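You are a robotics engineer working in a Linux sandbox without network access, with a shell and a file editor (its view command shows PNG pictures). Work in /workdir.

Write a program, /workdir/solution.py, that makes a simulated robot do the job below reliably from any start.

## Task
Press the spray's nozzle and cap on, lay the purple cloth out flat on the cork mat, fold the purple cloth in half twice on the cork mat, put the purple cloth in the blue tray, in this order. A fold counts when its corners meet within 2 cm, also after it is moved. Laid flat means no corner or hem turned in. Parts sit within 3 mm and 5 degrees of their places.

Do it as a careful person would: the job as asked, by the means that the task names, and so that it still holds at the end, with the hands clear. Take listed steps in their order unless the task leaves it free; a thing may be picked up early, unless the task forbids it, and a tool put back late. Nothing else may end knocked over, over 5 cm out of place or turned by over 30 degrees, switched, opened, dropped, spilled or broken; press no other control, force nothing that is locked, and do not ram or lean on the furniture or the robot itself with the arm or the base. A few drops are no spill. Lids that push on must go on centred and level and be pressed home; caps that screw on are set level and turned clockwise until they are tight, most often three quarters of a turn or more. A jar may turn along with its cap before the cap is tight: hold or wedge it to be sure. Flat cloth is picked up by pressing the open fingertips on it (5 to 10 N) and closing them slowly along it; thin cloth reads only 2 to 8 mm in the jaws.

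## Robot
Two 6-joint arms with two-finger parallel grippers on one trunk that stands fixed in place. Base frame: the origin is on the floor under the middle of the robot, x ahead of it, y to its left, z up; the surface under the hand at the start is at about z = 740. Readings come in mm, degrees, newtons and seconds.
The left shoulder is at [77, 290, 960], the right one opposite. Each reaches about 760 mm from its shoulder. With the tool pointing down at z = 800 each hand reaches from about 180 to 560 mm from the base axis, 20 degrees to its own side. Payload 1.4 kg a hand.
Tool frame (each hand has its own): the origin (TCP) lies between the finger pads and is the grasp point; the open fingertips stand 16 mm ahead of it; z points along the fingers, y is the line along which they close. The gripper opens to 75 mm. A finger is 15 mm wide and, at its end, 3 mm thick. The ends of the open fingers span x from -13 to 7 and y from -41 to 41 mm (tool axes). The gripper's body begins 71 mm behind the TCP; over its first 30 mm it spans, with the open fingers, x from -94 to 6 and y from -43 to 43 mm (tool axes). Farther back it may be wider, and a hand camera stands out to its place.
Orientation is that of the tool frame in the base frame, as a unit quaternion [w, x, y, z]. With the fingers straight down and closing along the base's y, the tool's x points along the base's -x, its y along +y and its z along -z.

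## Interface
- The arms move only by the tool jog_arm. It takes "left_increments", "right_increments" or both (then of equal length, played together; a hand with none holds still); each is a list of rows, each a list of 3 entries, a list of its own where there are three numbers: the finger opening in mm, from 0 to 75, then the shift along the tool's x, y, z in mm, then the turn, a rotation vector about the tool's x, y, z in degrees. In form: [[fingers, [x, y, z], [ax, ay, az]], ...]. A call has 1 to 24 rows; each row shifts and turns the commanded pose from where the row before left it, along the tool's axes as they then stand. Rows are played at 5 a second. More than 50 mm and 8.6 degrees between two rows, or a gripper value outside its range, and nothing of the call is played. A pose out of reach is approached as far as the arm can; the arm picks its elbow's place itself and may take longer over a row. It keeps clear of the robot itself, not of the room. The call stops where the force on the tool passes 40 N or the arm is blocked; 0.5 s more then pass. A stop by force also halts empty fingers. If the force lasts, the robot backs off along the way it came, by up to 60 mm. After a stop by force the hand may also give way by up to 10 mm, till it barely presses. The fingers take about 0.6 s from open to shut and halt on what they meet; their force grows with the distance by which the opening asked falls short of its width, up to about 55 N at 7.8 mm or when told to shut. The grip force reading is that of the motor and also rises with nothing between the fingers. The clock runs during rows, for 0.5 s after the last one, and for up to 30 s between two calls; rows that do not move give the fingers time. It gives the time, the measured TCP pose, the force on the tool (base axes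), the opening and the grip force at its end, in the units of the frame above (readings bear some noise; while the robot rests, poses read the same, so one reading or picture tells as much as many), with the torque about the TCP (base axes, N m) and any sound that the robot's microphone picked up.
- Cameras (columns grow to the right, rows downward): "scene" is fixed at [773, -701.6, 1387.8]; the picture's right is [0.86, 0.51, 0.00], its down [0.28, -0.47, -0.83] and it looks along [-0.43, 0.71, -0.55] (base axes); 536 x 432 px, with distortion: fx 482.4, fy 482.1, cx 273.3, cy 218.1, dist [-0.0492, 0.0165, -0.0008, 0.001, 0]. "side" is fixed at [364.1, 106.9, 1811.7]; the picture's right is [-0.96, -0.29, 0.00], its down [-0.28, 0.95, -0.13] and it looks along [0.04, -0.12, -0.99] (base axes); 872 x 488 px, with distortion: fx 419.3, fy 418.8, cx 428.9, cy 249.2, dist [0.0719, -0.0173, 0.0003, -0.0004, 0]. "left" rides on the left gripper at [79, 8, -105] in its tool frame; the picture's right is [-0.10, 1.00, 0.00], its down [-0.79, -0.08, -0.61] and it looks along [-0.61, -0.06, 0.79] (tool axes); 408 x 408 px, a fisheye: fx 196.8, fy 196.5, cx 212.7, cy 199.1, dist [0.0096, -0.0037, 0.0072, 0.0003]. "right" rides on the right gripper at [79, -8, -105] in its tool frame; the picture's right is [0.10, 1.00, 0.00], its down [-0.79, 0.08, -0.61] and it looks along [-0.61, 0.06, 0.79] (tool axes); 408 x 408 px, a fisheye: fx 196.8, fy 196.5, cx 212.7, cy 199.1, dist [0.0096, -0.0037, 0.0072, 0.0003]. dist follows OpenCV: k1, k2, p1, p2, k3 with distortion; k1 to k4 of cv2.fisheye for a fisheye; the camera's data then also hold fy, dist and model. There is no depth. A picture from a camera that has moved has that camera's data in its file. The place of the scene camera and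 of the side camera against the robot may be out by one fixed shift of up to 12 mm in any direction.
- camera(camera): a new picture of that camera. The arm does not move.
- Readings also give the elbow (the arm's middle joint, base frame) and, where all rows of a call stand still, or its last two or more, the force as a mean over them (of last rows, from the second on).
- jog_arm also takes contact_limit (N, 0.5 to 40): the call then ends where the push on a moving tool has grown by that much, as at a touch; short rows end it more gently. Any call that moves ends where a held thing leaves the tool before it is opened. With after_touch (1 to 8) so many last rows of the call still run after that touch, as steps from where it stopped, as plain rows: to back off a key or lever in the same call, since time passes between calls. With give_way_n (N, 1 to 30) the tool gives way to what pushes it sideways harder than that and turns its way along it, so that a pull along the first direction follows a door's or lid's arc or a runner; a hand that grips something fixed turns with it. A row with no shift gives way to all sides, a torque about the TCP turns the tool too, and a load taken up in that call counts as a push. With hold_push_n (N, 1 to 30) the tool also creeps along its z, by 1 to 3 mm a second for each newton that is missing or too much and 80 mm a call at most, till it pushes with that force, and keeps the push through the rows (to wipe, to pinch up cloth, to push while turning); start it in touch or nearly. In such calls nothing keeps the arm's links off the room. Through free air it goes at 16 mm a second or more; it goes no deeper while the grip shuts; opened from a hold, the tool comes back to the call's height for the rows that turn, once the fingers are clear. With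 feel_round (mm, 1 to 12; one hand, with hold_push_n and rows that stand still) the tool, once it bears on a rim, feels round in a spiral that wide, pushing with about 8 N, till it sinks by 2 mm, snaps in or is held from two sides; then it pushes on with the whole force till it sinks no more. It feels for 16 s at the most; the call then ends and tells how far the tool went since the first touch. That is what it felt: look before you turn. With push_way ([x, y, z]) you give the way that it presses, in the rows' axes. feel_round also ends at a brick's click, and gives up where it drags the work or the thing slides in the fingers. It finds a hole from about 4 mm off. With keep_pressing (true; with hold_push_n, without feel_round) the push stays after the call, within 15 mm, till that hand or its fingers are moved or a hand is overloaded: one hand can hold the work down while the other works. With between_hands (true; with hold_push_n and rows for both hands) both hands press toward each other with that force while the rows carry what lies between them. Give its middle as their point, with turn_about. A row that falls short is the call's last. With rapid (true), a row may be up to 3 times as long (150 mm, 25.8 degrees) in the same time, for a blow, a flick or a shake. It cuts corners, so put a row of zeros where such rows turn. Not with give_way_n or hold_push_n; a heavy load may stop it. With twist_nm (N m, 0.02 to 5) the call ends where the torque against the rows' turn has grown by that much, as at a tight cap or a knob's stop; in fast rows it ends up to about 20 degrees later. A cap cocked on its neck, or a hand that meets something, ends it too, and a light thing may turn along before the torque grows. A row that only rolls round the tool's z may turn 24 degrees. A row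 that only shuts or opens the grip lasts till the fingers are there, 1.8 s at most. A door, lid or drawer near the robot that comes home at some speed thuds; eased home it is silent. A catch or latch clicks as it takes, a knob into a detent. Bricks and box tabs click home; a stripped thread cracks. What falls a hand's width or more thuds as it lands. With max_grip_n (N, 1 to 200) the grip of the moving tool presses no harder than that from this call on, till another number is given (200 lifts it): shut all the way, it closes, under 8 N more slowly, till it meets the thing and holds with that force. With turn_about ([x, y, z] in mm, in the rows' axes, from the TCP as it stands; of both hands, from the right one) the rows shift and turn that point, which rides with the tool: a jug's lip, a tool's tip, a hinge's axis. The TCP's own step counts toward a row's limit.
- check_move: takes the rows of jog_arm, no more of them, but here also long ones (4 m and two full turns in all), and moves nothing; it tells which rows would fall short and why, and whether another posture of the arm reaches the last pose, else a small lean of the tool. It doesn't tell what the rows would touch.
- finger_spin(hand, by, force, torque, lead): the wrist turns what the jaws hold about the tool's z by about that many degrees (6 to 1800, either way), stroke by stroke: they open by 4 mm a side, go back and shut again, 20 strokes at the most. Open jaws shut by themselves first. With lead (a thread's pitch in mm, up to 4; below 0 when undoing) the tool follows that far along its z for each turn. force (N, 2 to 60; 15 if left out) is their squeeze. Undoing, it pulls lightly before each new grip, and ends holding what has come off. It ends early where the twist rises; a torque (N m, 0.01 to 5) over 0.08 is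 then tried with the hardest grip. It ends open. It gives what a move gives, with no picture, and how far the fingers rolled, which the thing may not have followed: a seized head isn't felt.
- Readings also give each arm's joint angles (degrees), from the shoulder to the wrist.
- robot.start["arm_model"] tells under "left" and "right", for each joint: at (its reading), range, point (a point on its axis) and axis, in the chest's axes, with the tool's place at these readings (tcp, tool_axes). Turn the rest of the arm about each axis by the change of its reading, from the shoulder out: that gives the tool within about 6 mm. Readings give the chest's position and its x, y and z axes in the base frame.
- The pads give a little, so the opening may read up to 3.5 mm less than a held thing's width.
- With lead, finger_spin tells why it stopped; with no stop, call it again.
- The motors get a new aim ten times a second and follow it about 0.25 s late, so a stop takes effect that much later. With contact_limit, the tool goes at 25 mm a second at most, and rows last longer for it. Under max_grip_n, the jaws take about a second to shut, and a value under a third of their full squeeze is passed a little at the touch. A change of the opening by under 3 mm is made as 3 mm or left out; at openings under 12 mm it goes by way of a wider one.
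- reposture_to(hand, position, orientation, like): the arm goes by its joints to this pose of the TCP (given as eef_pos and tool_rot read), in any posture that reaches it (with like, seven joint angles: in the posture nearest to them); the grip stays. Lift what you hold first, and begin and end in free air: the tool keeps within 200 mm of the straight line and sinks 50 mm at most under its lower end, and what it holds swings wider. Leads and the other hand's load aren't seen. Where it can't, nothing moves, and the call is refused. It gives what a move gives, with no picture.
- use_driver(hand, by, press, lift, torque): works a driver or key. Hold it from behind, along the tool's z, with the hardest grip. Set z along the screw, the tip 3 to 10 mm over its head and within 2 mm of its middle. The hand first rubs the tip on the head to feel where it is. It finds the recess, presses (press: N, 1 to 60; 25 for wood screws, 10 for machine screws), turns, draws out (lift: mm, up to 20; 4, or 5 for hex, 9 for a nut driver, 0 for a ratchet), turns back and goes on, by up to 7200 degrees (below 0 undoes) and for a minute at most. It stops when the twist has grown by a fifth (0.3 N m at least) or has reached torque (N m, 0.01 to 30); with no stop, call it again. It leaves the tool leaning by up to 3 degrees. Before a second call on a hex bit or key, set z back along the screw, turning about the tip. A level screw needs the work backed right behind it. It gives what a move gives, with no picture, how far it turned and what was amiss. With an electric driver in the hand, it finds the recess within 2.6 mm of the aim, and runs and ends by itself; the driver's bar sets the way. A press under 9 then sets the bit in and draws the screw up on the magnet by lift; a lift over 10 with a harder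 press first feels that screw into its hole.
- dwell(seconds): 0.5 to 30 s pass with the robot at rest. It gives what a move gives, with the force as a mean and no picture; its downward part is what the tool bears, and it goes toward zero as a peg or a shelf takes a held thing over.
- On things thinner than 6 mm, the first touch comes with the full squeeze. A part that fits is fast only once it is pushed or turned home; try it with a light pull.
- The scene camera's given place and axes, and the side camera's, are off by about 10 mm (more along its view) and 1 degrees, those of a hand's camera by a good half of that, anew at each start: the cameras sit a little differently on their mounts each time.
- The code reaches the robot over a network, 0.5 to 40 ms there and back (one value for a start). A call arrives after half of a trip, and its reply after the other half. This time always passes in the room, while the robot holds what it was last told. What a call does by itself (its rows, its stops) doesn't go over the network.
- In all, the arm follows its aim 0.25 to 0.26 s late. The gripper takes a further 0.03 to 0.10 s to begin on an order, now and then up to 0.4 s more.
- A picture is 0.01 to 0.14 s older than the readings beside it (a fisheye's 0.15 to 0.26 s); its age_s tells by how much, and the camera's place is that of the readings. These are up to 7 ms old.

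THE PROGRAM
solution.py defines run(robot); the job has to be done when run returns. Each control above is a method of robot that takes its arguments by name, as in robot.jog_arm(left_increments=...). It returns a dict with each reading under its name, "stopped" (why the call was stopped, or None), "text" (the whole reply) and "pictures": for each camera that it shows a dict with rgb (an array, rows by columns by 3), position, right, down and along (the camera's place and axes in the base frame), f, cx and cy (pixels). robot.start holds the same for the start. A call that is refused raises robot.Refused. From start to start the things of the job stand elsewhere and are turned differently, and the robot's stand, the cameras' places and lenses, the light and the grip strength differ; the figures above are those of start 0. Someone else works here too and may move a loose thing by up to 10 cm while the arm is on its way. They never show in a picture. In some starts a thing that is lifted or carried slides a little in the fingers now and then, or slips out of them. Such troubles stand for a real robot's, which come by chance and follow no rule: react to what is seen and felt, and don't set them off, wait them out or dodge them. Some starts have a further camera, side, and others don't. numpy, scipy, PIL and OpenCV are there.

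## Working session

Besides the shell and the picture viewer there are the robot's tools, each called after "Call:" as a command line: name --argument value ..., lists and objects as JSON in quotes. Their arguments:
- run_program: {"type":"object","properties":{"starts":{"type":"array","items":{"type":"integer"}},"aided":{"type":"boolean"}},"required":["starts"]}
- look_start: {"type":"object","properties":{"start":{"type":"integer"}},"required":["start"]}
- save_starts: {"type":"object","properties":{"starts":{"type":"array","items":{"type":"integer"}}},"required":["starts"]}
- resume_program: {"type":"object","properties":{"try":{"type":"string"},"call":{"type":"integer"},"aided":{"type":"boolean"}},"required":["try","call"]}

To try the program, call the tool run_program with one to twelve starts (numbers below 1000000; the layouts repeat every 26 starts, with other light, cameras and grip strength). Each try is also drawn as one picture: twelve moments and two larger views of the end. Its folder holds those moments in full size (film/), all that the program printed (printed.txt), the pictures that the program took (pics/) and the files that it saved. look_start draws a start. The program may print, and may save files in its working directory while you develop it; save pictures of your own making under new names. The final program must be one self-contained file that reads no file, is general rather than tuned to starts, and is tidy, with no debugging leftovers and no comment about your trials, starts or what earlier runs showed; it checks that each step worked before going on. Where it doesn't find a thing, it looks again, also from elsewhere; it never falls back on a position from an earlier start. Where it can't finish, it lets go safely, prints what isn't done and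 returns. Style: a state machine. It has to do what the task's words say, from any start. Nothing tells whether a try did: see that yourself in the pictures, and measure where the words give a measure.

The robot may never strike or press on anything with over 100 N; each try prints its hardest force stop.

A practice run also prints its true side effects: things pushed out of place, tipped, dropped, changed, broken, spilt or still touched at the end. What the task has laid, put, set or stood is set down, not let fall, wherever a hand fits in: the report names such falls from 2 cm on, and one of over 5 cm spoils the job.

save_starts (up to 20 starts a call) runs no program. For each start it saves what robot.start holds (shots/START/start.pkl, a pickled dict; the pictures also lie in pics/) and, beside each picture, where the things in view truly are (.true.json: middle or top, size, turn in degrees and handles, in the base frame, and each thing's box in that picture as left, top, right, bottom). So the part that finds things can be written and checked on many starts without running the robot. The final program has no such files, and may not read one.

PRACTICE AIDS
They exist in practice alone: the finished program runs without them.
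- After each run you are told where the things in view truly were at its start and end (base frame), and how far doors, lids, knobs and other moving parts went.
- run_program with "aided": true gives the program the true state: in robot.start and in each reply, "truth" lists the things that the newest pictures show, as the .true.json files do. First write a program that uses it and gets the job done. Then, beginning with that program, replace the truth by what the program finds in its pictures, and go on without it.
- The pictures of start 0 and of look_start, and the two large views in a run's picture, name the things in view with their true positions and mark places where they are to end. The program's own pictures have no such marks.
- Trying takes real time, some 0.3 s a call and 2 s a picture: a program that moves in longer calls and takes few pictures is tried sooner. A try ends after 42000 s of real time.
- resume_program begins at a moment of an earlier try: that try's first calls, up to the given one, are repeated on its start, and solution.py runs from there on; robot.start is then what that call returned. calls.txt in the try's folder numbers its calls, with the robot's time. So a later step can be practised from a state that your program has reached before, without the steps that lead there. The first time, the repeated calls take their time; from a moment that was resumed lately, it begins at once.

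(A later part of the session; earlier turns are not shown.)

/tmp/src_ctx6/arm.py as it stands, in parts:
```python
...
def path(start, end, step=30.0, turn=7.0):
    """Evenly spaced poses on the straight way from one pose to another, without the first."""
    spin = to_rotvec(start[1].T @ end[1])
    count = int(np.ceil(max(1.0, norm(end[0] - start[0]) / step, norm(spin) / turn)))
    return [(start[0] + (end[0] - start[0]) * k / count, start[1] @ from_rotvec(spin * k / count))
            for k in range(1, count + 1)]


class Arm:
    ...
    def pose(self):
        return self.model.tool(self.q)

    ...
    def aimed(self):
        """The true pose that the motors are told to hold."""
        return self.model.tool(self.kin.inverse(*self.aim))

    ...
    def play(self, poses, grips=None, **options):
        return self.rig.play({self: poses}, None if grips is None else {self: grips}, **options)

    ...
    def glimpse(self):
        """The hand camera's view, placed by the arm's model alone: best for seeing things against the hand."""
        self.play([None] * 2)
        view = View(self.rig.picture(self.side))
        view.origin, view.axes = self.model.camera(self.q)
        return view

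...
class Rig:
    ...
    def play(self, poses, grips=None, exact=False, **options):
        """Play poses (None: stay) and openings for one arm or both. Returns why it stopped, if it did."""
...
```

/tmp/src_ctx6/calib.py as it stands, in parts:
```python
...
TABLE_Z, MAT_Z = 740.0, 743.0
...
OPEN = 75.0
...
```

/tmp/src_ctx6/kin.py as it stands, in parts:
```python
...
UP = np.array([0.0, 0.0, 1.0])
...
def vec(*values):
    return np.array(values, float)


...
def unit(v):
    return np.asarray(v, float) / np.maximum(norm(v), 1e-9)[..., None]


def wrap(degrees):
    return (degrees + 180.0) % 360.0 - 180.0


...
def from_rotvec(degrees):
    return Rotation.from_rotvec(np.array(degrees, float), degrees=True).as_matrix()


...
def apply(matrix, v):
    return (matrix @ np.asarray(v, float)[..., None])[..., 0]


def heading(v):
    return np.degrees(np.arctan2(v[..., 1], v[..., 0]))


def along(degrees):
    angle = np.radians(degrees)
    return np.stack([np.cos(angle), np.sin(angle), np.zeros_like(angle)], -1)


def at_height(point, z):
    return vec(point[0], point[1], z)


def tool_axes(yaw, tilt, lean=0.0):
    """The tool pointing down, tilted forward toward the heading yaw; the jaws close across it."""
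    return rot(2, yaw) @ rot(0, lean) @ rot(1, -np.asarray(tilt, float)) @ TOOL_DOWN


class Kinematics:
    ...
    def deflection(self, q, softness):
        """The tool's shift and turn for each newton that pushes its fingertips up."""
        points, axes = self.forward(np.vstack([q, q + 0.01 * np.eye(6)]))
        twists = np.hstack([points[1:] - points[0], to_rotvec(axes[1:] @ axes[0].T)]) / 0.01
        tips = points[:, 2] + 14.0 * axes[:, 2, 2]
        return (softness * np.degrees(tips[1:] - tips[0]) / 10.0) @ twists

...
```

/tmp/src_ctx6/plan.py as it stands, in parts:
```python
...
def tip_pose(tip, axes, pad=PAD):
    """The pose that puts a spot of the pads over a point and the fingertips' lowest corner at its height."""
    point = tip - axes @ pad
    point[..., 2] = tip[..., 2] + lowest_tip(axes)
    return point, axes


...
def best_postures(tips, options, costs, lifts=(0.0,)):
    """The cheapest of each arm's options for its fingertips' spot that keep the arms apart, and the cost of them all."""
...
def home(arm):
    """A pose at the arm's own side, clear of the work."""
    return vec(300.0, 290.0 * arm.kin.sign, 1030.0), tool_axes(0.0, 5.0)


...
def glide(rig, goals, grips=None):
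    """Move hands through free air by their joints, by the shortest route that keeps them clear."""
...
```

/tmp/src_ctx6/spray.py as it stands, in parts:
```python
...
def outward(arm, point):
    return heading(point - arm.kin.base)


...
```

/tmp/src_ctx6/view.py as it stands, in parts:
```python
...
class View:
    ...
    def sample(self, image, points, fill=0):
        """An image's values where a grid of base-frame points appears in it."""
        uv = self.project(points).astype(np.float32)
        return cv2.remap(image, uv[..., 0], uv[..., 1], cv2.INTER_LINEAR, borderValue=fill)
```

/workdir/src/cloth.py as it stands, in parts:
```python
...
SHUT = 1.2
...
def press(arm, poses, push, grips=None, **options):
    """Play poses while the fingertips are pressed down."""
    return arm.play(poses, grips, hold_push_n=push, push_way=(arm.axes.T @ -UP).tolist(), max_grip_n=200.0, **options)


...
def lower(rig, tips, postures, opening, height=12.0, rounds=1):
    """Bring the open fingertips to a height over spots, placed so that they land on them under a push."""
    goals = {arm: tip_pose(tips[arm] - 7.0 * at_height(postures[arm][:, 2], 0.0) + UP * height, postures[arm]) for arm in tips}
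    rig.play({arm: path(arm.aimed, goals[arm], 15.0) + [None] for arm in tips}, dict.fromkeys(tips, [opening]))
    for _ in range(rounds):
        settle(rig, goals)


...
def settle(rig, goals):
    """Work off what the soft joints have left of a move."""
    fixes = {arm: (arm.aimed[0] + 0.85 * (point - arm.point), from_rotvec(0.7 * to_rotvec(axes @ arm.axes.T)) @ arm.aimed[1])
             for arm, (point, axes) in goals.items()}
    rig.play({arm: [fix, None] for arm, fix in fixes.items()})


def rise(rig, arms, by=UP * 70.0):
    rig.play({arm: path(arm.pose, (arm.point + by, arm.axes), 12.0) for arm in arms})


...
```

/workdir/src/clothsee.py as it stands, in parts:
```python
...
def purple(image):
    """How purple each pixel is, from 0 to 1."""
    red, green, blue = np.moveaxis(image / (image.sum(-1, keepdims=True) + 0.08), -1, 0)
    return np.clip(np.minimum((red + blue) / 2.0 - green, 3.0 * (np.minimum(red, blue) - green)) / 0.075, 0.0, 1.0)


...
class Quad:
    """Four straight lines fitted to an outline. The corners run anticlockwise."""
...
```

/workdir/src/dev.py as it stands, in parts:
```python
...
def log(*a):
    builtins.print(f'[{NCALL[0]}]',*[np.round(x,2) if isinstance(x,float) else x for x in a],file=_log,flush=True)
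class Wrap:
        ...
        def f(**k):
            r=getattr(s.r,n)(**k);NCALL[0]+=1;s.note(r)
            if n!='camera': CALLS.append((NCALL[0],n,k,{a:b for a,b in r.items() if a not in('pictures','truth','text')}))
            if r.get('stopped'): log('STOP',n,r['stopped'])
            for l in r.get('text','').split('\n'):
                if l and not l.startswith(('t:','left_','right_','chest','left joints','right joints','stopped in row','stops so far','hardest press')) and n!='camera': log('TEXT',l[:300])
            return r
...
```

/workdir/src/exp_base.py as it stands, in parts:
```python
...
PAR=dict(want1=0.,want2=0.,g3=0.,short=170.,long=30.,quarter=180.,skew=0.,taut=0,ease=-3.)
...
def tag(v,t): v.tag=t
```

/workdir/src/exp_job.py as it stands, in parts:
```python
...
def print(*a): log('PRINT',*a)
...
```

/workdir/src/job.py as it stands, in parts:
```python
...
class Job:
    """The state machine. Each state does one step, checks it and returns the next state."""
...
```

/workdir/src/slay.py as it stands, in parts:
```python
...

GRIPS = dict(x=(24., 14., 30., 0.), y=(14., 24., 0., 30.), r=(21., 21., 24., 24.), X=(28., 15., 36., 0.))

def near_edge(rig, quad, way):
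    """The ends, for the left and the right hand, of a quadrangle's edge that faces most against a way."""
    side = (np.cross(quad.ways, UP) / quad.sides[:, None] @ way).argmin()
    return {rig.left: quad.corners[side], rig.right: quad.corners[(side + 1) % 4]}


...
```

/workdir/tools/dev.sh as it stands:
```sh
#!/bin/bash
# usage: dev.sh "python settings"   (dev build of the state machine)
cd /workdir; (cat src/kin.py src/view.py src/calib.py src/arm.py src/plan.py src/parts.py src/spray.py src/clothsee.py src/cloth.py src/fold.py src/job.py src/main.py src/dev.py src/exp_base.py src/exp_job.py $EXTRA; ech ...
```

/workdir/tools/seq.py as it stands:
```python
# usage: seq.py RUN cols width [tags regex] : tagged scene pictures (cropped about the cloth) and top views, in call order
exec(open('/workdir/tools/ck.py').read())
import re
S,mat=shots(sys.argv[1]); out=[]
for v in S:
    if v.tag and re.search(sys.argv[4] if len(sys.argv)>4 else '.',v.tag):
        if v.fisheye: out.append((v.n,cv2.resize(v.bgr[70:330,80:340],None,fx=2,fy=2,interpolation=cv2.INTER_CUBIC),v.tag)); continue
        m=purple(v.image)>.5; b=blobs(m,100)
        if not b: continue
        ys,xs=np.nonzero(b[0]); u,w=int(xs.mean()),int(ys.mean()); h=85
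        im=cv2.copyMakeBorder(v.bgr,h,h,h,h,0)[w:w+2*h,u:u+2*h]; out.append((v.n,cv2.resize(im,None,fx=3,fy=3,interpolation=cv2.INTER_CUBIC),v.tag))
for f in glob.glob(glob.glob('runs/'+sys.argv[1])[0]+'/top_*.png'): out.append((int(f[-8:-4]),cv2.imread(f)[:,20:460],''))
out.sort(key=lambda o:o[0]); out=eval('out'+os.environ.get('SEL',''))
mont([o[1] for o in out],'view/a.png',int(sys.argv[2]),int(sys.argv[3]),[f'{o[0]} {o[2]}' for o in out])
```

View /workdir/view/a.png

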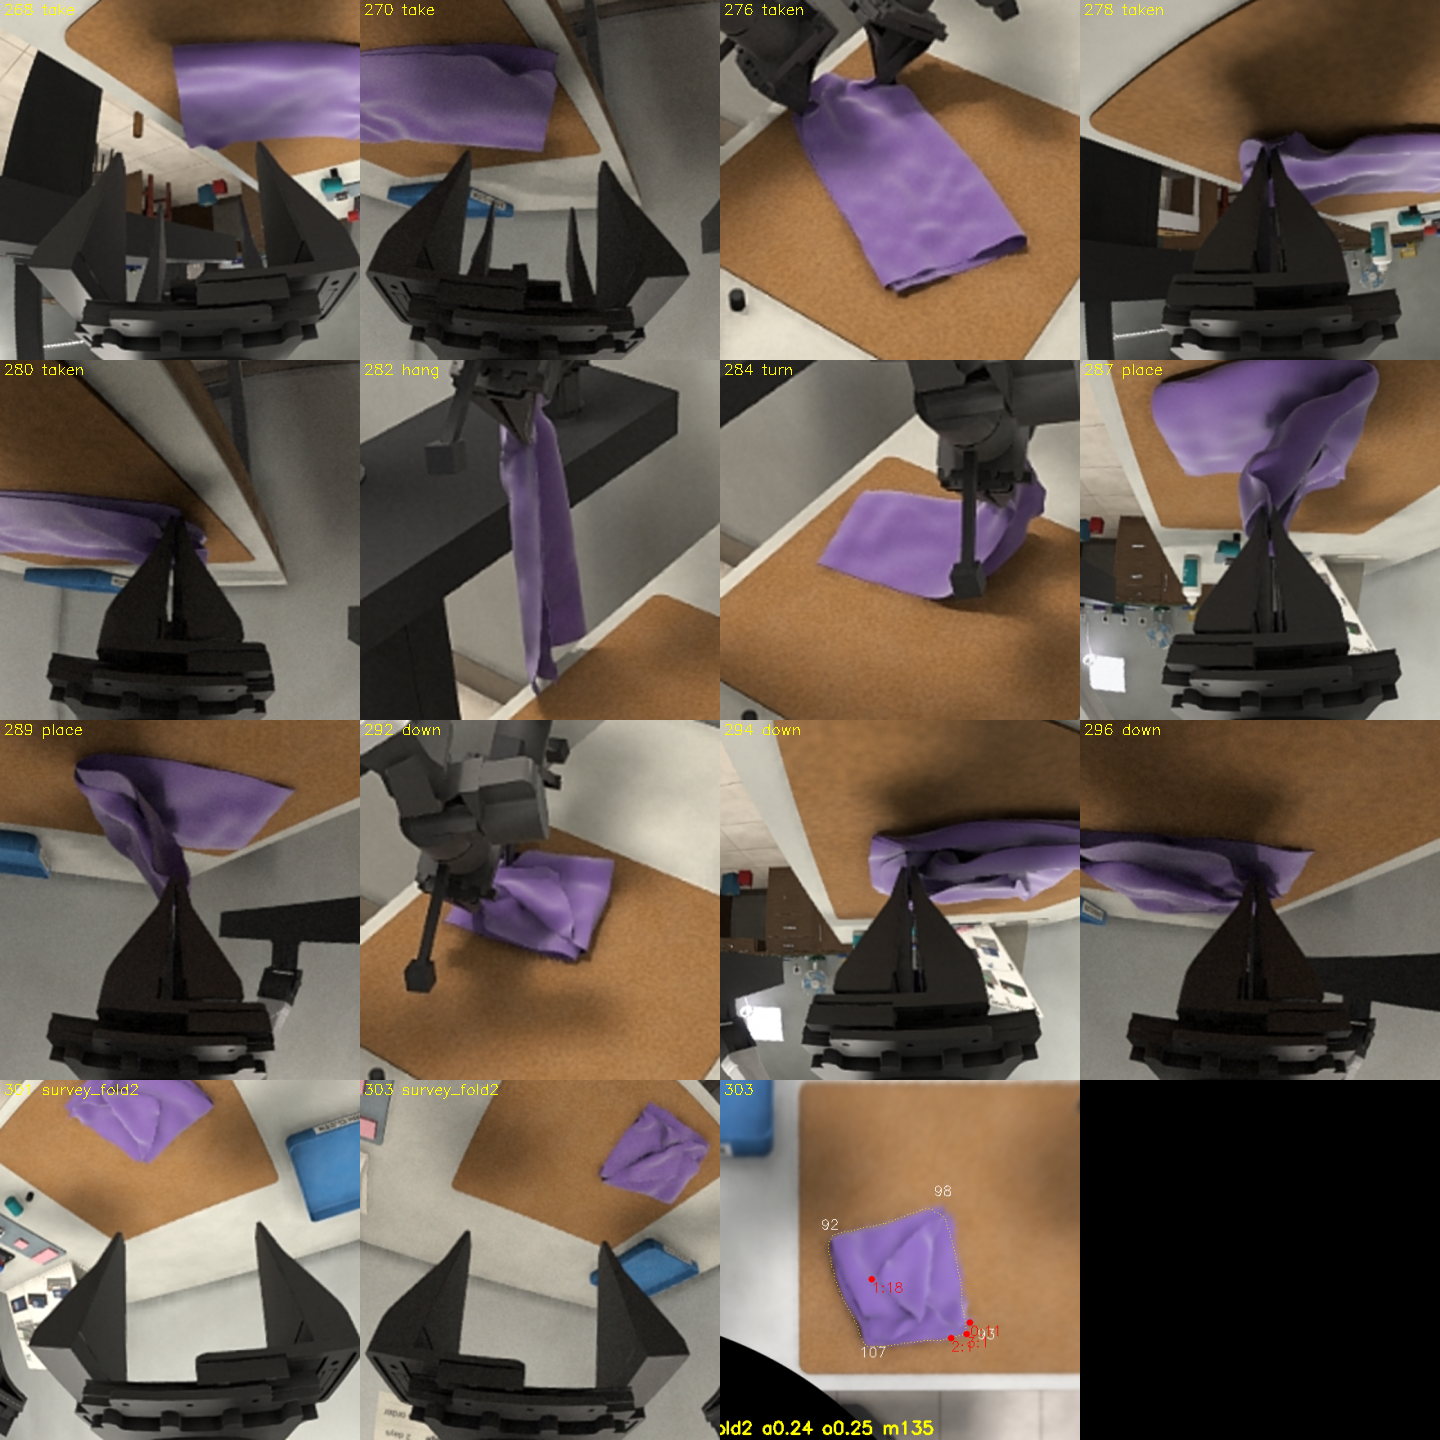

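```bash
cd /workdir; sed -i 's/X=(28., 15., 36., 0.))/X=(28., 15., 36., 0.), H=(28., 30., 36., 0.))/' src/slay.py; EXTRA=src/slay.py tools/dev.sh "NOSPRAY=1;NOREC=1;TMAX=520;HANDS=('taken','down');CHECK=('stow_cloth',);STOP=('open_strip','open_square','stow_cloth');PAR.update(short=190,quarter=220,g2='XH',over=9.);Job.on_mat=lambda s,p:True"
```

```text
(no output)
```

Call:
resume_program --try "052_start3" --call 259 --aided true

```text
start 3: the program ran to its end; ended at 437 s after 44 calls; force stops 0; side effects: none; picture: runs/054_start3/film.png
truly, at the start (base frame, mm): screen spray bottle middle [352.0, -407.0, 797.0], turned -98.0 degrees; black spray nozzle middle [435.0, -234.0, 748.0], turned -66.0 degrees; teal spray cap middle [425.0, -281.0, 753.0], turned -25.0 degrees; purple cloth middle [435.0, 336.0, 760.0], its own corners [[512.0, 374.0, 743.0], [502.0, 288.0, 742.0], [373.0, 289.0, 741.0], [401.0, 379.0, 793.0]], 24% lying open; cork mat top [488.0, -20.0, 743.0], turned -90.0 degrees; blue tray top [683.0, 310.0, 744.0], turned -90.0 degrees; new display middle [441.0, -406.0, 755.0], turned -90.0 degrees; cracked display middle [508.0, -557.0, 775.0], turned -90.0 degrees; blue keypad cover middle [508.0, -583.0, 777.0], turned -90.0 degrees; small parts board middle [513.0, -406.0, 746.0], turned -90.0 degrees
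truly, at the end (base frame, mm): screen spray bottle middle [352.0, -407.0, 797.0], turned -98.0 degrees; black spray nozzle middle [435.0, -234.0, 748.0], turned -66.0 degrees; teal spray cap middle [425.0, -281.0, 753.0], turned -25.0 degrees; purple cloth middle [410.0, 39.0, 755.0], its own corners [[403.0, 165.0, 744.0], [398.0, -50.0, 744.0], [448.0, -67.0, 748.0], [287.0, 24.0, 741.0]], 33% lying open; cork mat top [488.0, -20.0, 743.0], turned -90.0 degrees; blue tray top [683.0, 310.0, 744.0], turned -90.0 degrees; new display middle [441.0, -406.0, 755.0], turned -90.0 degrees; small parts board middle [513.0, -406.0, 746.0], turned -90.0 degrees; blue tray middle [683.0, 310.0, 755.0], turned -90.0 degrees
```

```bash
cd /workdir; cat runs/054_start3/dev.txt | cut -c1-330; tools/py tools/seq.py 054_start3 4 360 'taken|hang|turn|place|down'
```

```text
[264] STATE fold_second 386.8
[264]    postures [(-118, 38), (61, 38)] 45
[268]    hover left (-118, 38) 0.01
[270]    hover right (61, 38) 0.0
[270]    take left [-4,-4,0] gap 4 []
[270]    take right [-1,2,0] gap 6 [(0, '[3,-2,7]'), (1, '[6,9,13]')]
[280]     taken [('l', (-117, 40), 2.0, []), ('r', (60, 41), 2.2, [(1, '[-1,-12,14]'), (0, '[-17,-19,12]')])] all [[-17,-60,13],[-1,-54,15],[255,-87,1],[269,-80,8]]
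[282]     hang [('l', (-73, 41), 2.0, []), ('r', (110, 46), 2.2, [(1, '[1,-13,11]')])] all [[45,87,160],[8,-53,310],[18,-117,55],[-59,31,-23]]
[284]     turn [('l', (-68, 39), 2.0, []), ('r', (120, 44), 2.2, [(1, '[-6,-13,12]')])] all [[-1,98,1],[-7,-57,138],[-121,-101,7],[-237,45,-3]]
[289]    place left [-50,58,0] gap 7 [(3, '[-8,-10,-2]')]
[289]    place right [50,-95,0] gap 7 [(2, '[7,-3,6]')]
[289]    postures [(-36, 48), (143, 33)] 52
[296]     down [('l', (-37, 49), 2.0, []), ('r', (137, 36), 2.2, [(1, '[-1,-15,14]')])] all [[143,70,1],[1,-57,28],[-15,-104,5],[-39,78,-2]]
[298] STATE check_second 430.0
[303]    QUAD fold2 area 0.32 sides [ 92.  217.9 191.1 196.1] gaps [3.1 1.3 5.7 5.9] wob 10.8
[303]    TRUE fold2 0.33 top 791.0 sides [215.  53. 185. 183.] z [ 1.  1.  5. -2.]
[303]    MISS2 fold2 max 236 first ['[5,215,0]', '[-161,91,-7]'] second ['[-116,-141,-3]', '[50,-17,4]']
[303] PRINT the second fold's corners do not meet: laying it out again
[303] END 437.3 {'finding the mat': 1, 'finding the tray': 1, 'laying the cloth flat': 6}
```

View /workdir/view/a.png

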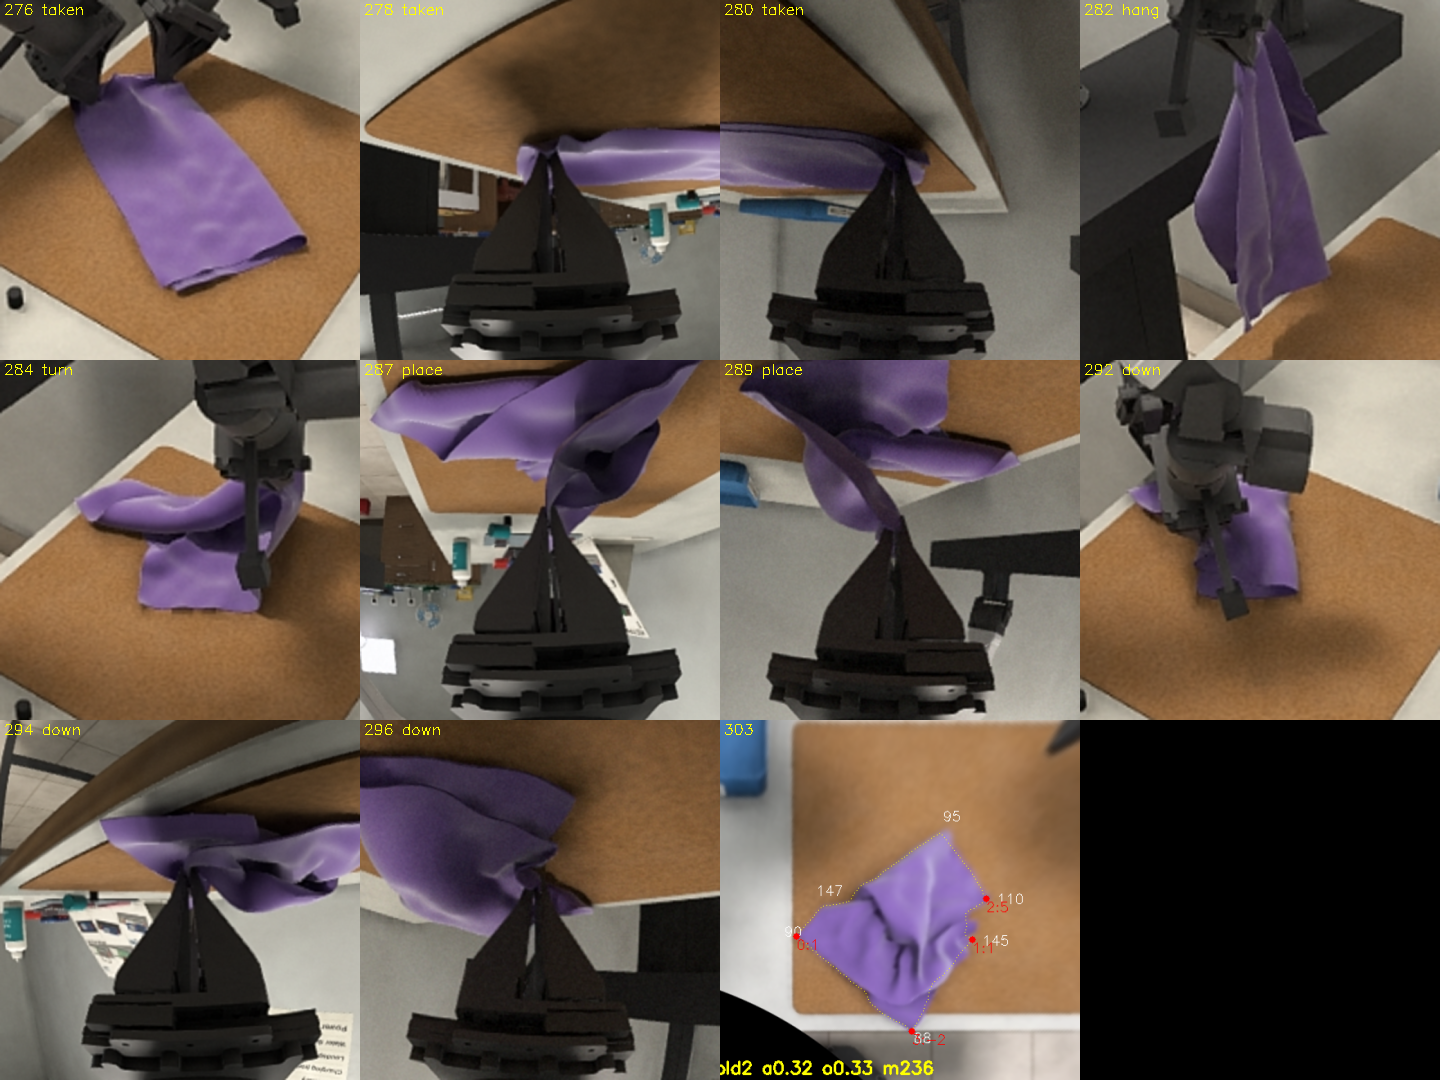

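```bash
cd /workdir
cat > src/exp_rake.py <<'E'

def rolled(axes, way, dip, opening):
    return from_rotvec(np.cross(way, UP) * np.degrees(np.arcsin(min(dip / max(opening, 1.), .25)))) @ axes
def rake_test(rig, arm, edge, way, tilt, dip, push, inside=26., outside=12.):
    opening = inside + outside
    tip = edge + way * (inside - outside) / 2.
    opts = np.array([tool_axes(heading(way) + t, tilt) for t in (-90., 90.)])
    post, cost = best_postures({arm: tip}, {arm: opts}, {arm: .2 * np.abs(wrap(heading(-opts[..., 0]) - outward(arm, tip)))}, (0., 60.))
    if cost > 1000: return log('unreachable')
    level = post[arm]; axes = rolled(level, way, dip, opening)
    glide(rig, {a: tip_pose(tip + UP * 80., axes) if a is arm else home(a) for a in rig.arms}, {arm: [OPEN]})
    v = arm.glimpse(); tag(v, 'pre')
    steps = np.arange(-40., 40., .5); pts = at_height(edge, MAT_Z + 1.5) + steps[:, None] * way + np.linspace(-8, 8, 5)[:, None, None] * np.cross(way, UP)
    off = np.median(steps[(v.sample(purple(v.image), pts) > .5).argmax(1)]); tip = tip + way * off
    lower(rig, {arm: tip}, {arm: axes}, opening, 12., 2)
    press(arm, [None] * 9, push, [opening])
    def fingers(): 
        p, A = arm.pose; c = p + A @ vec(7., 0., 16.); y = A[:, 1] * np.sign(A[:, 1] @ way) * arm.width / 2
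        return [(round((f - edge) @ way - off, 1), round(f[2] - MAT_Z, 1)) for f in (c - y, c + y)]
    f0 = fingers(); tag(arm.glimpse(), 'touch') if PAR.get('touchpic') else None
    rows = 8; p0, A0 = arm.aimed; c0 = p0 + A0 @ vec(7., 0., 16.); os_ = np.linspace(opening, SHUT, rows + 1)[1:]
    poses = []
    for k, o in enumerate(os_):
        A = rolled(rolled(A0, way, -dip, opening), way, dip, max(o, PAR.get('omin', 14.)))
        poses.append((c0 + way * (opening - o) / 2. - A @ vec(7., 0., 16.), A))
    press(arm, [None] * 2 + poses + [None], push, [opening] * 2 + list(os_))
    w = arm.width; f1 = fingers()
    rise(rig, [arm], UP * 35.); tag(arm.glimpse(), f'd{dip} p{push} t{tilt} w{w}'); w2 = arm.width
    log('RAKE tilt', tilt, 'dip', dip, 'push', push, 'off', off, 'touch', f0, 'end', f1, 'W', w, w2)
    rig.play({arm: path(arm.aimed, tip_pose(tip + way * opening / 2 + UP * 8., level), 12.)})
    rig.play({arm: [(arm.aimed[0] - way * opening * k / 12.0, arm.aimed[1]) for k in range(1, 7)]}, {arm: np.linspace(SHUT, opening + 6.0, 7)[1:]})
    rise(rig, [arm])
def fold_second(self):
    rig = self.rig; q = Quad(self.seen)
    e = near_edge(rig, q, along(PAR['lane1'])); a, b = e[rig.left], e[rig.right]; way = np.cross(unit(a - b), UP)
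    for share, (tilt, dip, push) in zip(PAR['shares'], PAR['trials']):
        rake_test(rig, rig.right, a + (b - a) * share, way, tilt, dip, push)
Job.fold_second = fold_second
E
EXTRA="src/slay.py src/exp_rake.py" tools/dev.sh "NOSPRAY=1;NOREC=1;TMAX=520;PAR.update(shares=[.88,.12,.63,.37],trials=[(15,2.,8.),(15,3.5,8.),(15,0.,8.),(15,2.,15.)])"; python3 - <<'E'
import numpy as np
from scipy.spatial.transform import Rotation as R
way=np.array([1.,0,0]);UP=np.array([0,0,1.])
print(R.from_rotvec(np.cross(way,UP)*.1).apply(way))
E
```

```text
[0.99500417 0.         0.09983342]
```

Call:
resume_program --try "052_start3" --call 259 --aided true

```text
start 3: the program ran to its end; ended at 459 s after 61 calls; force stops 0; side effects: none; picture: runs/055_start3/film.png
truly, at the start (base frame, mm): screen spray bottle middle [352.0, -407.0, 797.0], turned -98.0 degrees; black spray nozzle middle [435.0, -234.0, 748.0], turned -66.0 degrees; teal spray cap middle [425.0, -281.0, 753.0], turned -25.0 degrees; purple cloth middle [435.0, 336.0, 760.0], its own corners [[512.0, 374.0, 743.0], [502.0, 288.0, 742.0], [373.0, 289.0, 741.0], [401.0, 379.0, 793.0]], 24% lying open; cork mat top [488.0, -20.0, 743.0], turned -90.0 degrees; blue tray top [683.0, 310.0, 744.0], turned -90.0 degrees; new display middle [441.0, -406.0, 755.0], turned -90.0 degrees; cracked display middle [508.0, -557.0, 775.0], turned -90.0 degrees; blue keypad cover middle [508.0, -583.0, 777.0], turned -90.0 degrees; small parts board middle [513.0, -406.0, 746.0], turned -90.0 degrees
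truly, at the end (base frame, mm): screen spray bottle middle [352.0, -407.0, 797.0], turned -98.0 degrees; black spray nozzle middle [435.0, -234.0, 748.0], turned -66.0 degrees; teal spray cap middle [425.0, -281.0, 753.0], turned -25.0 degrees; purple cloth middle [454.0, -27.0, 748.0], its own corners [[302.0, -38.0, 750.0], [321.0, -41.0, 753.0], [543.0, -146.0, 750.0], [548.0, -151.0, 751.0]], 48% lying open; cork mat top [488.0, -20.0, 743.0], turned -90.0 degrees; blue tray top [683.0, 310.0, 744.0], turned -90.0 degrees; new display middle [441.0, -406.0, 755.0], turned -90.0 degrees; small parts board middle [513.0, -406.0, 746.0], turned -90.0 degrees
```

```bash
cd /workdir; cat runs/055_start3/dev.txt | cut -c1-330 | head -40; tools/py tools/seq.py 055_start3 4 360 'pre|^d'
```

```text
[264] STATE fold_second 386.8
[275] RAKE tilt 15 dip 2.0 push 8.0 off -6.5 touch [(np.float64(-13.0), np.float64(-2.2)), (np.float64(24.7), np.float64(-0.1))] end [(np.float64(16.6), np.float64(0.1)), (np.float64(20.8), np.float64(0.6))] W 4.2 1.7
[289] RAKE tilt 15 dip 3.5 push 8.0 off -2.5 touch [(np.float64(-12.2), np.float64(0.7)), (np.float64(26.2), np.float64(4.1))] end [(np.float64(21.1), np.float64(5.6)), (np.float64(23.2), np.float64(6.1))] W 2.2 2.2
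[303] RAKE tilt 15 dip 0.0 push 8.0 off -1.5 touch [(np.float64(-11.6), np.float64(0.5)), (np.float64(26.2), np.float64(0.2))] end [(np.float64(18.8), np.float64(0.5)), (np.float64(20.5), np.float64(0.4))] W 1.7 1.7
[317] RAKE tilt 15 dip 2.0 push 15.0 off -4.5 touch [(np.float64(-13.6), np.float64(-0.9)), (np.float64(23.8), np.float64(0.7))] end [(np.float64(21.7), np.float64(0.4)), (np.float64(23.8), np.float64(0.7))] W 2.2 2.2
[320] END 459.2 {'finding the mat': 1, 'finding the tray': 1, 'laying the cloth flat': 6}
```

View /workdir/view/a.png

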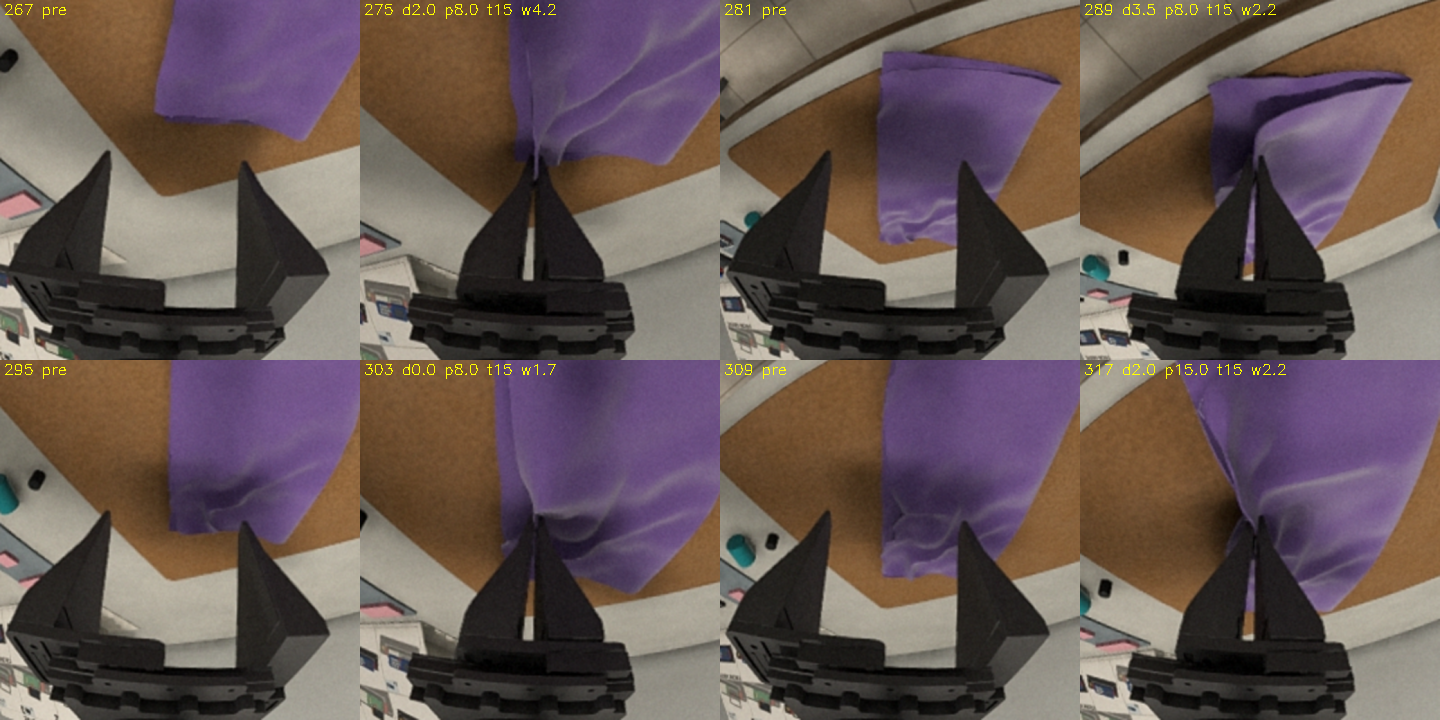

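```bash
cd /workdir; sed -n '/def deflection/,/^$/p' src/kin.py; cat > src/exp_rake.py <<'E'

def rolled(axes, way, dip, opening):
    return from_rotvec(np.cross(way, UP) * np.degrees(np.arcsin(np.clip(dip / max(opening, 1.), -.25, .25)))) @ axes
def pressed(arm, pose, push):
    give = arm.kin.deflection(arm.q, arm.LINK_GIVE + arm.MOTOR_GIVE) * -push
    return pose[0] + give[:3], from_rotvec(give[3:]) @ pose[1]
def rake_test(rig, arm, edge, way, tilt=15, dip=2., push=8., inside=45., outside=10., rows=8, pin=1.):
    opening = inside + outside
    tip = edge + way * (inside - outside) / 2.
    opts = np.array([tool_axes(heading(way) + t, tilt) for t in (-90., 90.)])
    post, cost = best_postures({arm: tip}, {arm: opts}, {arm: .2 * np.abs(wrap(heading(-opts[..., 0]) - outward(arm, tip)))}, (0., 60.))
    if cost > 1000: return log('unreachable')
    level = post[arm]; axes = rolled(level, way, dip, opening)
    glide(rig, {a: tip_pose(tip + UP * 80., axes) if a is arm else home(a) for a in rig.arms}, {arm: [OPEN]})
    v = arm.glimpse(); tag(v, 'pre')
    steps = np.arange(-40., 40., .5); pts = at_height(edge, MAT_Z + 1.5) + steps[:, None] * way + np.linspace(-8, 8, 5)[:, None, None] * np.cross(way, UP)
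    off = np.median(steps[(v.sample(purple(v.image), pts) > .5).argmax(1)]); tip = tip + way * off
    TOE = vec(7., 0., 16.)
    goal = at_height(tip, MAT_Z + 8.) - axes @ TOE, axes
    rig.play({arm: path(arm.aimed, goal, 15.0) + [None]}, {arm: [opening]}); settle(rig, {arm: goal}); settle(rig, {arm: goal})
    def fingers(): 
        p, A = arm.pose; c = p + A @ TOE; y = A[:, 1] * np.sign(A[:, 1] @ way) * arm.width / 2
        return np.array([((f - edge) @ way - off, f[2] - MAT_Z) for f in (c - y, c + y)]).round(1).tolist()
    p0, A0 = arm.aimed; c0 = p0 + A0 @ TOE - UP * 6.5; fz = arm.force[2]
    arm.play([(c0 + UP * 3 - A0 @ TOE, A0), (c0 - A0 @ TOE, A0)] + [pressed(arm, (c0 - A0 @ TOE, A0), push * k) for k in (.5, 1.)] + [None] * 2, exact=True, max_grip_n=200.)
    f0 = fingers(); fz = arm.force[2] - fz
    os_ = np.linspace(opening, SHUT, rows + 1)[1:]; poses = []
    for k, o in enumerate(os_):
        A = rolled(rolled(A0, way, -dip, opening), way, dip, max(o, PAR.get('omin', 20.)))
        poses.append(pressed(arm, (c0 + pin * way * (opening - o) / 2. - A @ TOE, A), push))
    arm.play(poses + [None] * 2, list(os_), exact=True)
    w = arm.width; f1 = fingers()
    rise(rig, [arm], UP * 35.); tag(arm.glimpse(), f'd{dip} p{push} i{inside} r{rows} w{arm.width}'); w2 = arm.width
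    log('RAKE', dict(tilt=tilt, dip=dip, push=push, inside=inside, outside=outside, rows=rows), 'off', off, 'fz', fz, 'touch', f0, 'end', f1, 'W', w, w2)
    rig.play({arm: path(arm.aimed, tip_pose(tip + way * opening / 2 + UP * 8., level), 12.)})
    rig.play({arm: [(arm.aimed[0] - way * opening * k / 12.0, arm.aimed[1]) for k in range(1, 7)]}, {arm: np.linspace(SHUT, min(opening + 6.0, 75), 7)[1:]})
    rise(rig, [arm])
def fold_second(self):
    rig = self.rig; q = Quad(self.seen)
    e = near_edge(rig, q, along(PAR['lane1'])); a, b = e[rig.left], e[rig.right]; way = np.cross(unit(a - b), UP)
    for share, k in zip(PAR['shares'], PAR['trials']):
        rake_test(rig, rig.right, a + (b - a) * share, way, **k)
Job.fold_second = fold_second
E
EXTRA="src/slay.py src/exp_rake.py" tools/dev.sh "NOSPRAY=1;NOREC=1;TMAX=520;PAR.update(shares=[.9,.15,.65,.4],trials=[dict(dip=2.),dict(dip=3.5),dict(dip=2.,rows=3),dict(dip=2.,push=15.)])"
```

```text
    def deflection(self, q, softness):
        """The tool's shift and turn for each newton that pushes its fingertips up."""
        points, axes = self.forward(np.vstack([q, q + 0.01 * np.eye(6)]))
        twists = np.hstack([points[1:] - points[0], to_rotvec(axes[1:] @ axes[0].T)]) / 0.01
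        tips = points[:, 2] + 14.0 * axes[:, 2, 2]
        return (softness * np.degrees(tips[1:] - tips[0]) / 10.0) @ twists
```

Call:
resume_program --try "052_start3" --call 259 --aided true

```text
start 3: the program ran to its end; ended at 454 s after 61 calls; force stops 0; side effects: none; picture: runs/056_start3/film.png
truly, at the start (base frame, mm): screen spray bottle middle [352.0, -407.0, 797.0], turned -98.0 degrees; black spray nozzle middle [435.0, -234.0, 748.0], turned -66.0 degrees; teal spray cap middle [425.0, -281.0, 753.0], turned -25.0 degrees; purple cloth middle [435.0, 336.0, 760.0], its own corners [[512.0, 374.0, 743.0], [502.0, 288.0, 742.0], [373.0, 289.0, 741.0], [401.0, 379.0, 793.0]], 24% lying open; cork mat top [488.0, -20.0, 743.0], turned -90.0 degrees; blue tray top [683.0, 310.0, 744.0], turned -90.0 degrees; new display middle [441.0, -406.0, 755.0], turned -90.0 degrees; cracked display middle [508.0, -557.0, 775.0], turned -90.0 degrees; blue keypad cover middle [508.0, -583.0, 777.0], turned -90.0 degrees; small parts board middle [513.0, -406.0, 746.0], turned -90.0 degrees
truly, at the end (base frame, mm): screen spray bottle middle [352.0, -407.0, 797.0], turned -98.0 degrees; black spray nozzle middle [435.0, -234.0, 748.0], turned -66.0 degrees; teal spray cap middle [425.0, -281.0, 753.0], turned -25.0 degrees; purple cloth middle [452.0, -33.0, 749.0], its own corners [[309.0, -55.0, 746.0], [311.0, -48.0, 749.0], [527.0, -155.0, 744.0], [544.0, -156.0, 745.0]], 45% lying open; cork mat top [488.0, -20.0, 743.0], turned -90.0 degrees; blue tray top [683.0, 310.0, 744.0], turned -90.0 degrees; new display middle [441.0, -406.0, 755.0], turned -90.0 degrees; small parts board middle [513.0, -406.0, 746.0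], turned -90.0 degrees
```

```bash
cd /workdir; cat runs/056_start3/dev.txt | cut -c1-330 | head -40; tools/py tools/seq.py 056_start3 4 360 'pre|^d'
```

```text
[264] STATE fold_second 386.8
[275] RAKE {'tilt': 15, 'dip': 2.0, 'push': 8.0, 'inside': 45.0, 'outside': 10.0, 'rows': 8} off -7.0 fz 9.38 touch [[-12.2, -2.6], [42.4, -0.8]] end [[34.0, -1.4], [36.7, -1.2]] W 2.8 2.8
[289] RAKE {'tilt': 15, 'dip': 3.5, 'push': 8.0, 'inside': 45.0, 'outside': 10.0, 'rows': 8} off -3.5 fz 12.55 touch [[-11.2, -0.5], [43.6, 2.6]] end [[20.0, -0.0], [27.6, 0.7]] W 7.6 7.6
[303] RAKE {'tilt': 15, 'dip': 2.0, 'push': 8.0, 'inside': 45.0, 'outside': 10.0, 'rows': 3} off -4.5 fz 6.94 touch [[-12.2, -1.6], [42.4, -0.2]] end [[28.7, -0.8], [37.9, -0.3]] W 9.2 8.7
[317] RAKE {'tilt': 15, 'dip': 2.0, 'push': 15.0, 'inside': 45.0, 'outside': 10.0, 'rows': 8} off -8.0 fz 20.06 touch [[-11.2, -2.3], [43.1, -0.3]] end [[31.2, -1.5], [36.7, -1.1]] W 5.6 3.9
[320] END 454.4 {'finding the mat': 1, 'finding the tray': 1, 'laying the cloth flat': 6}
```

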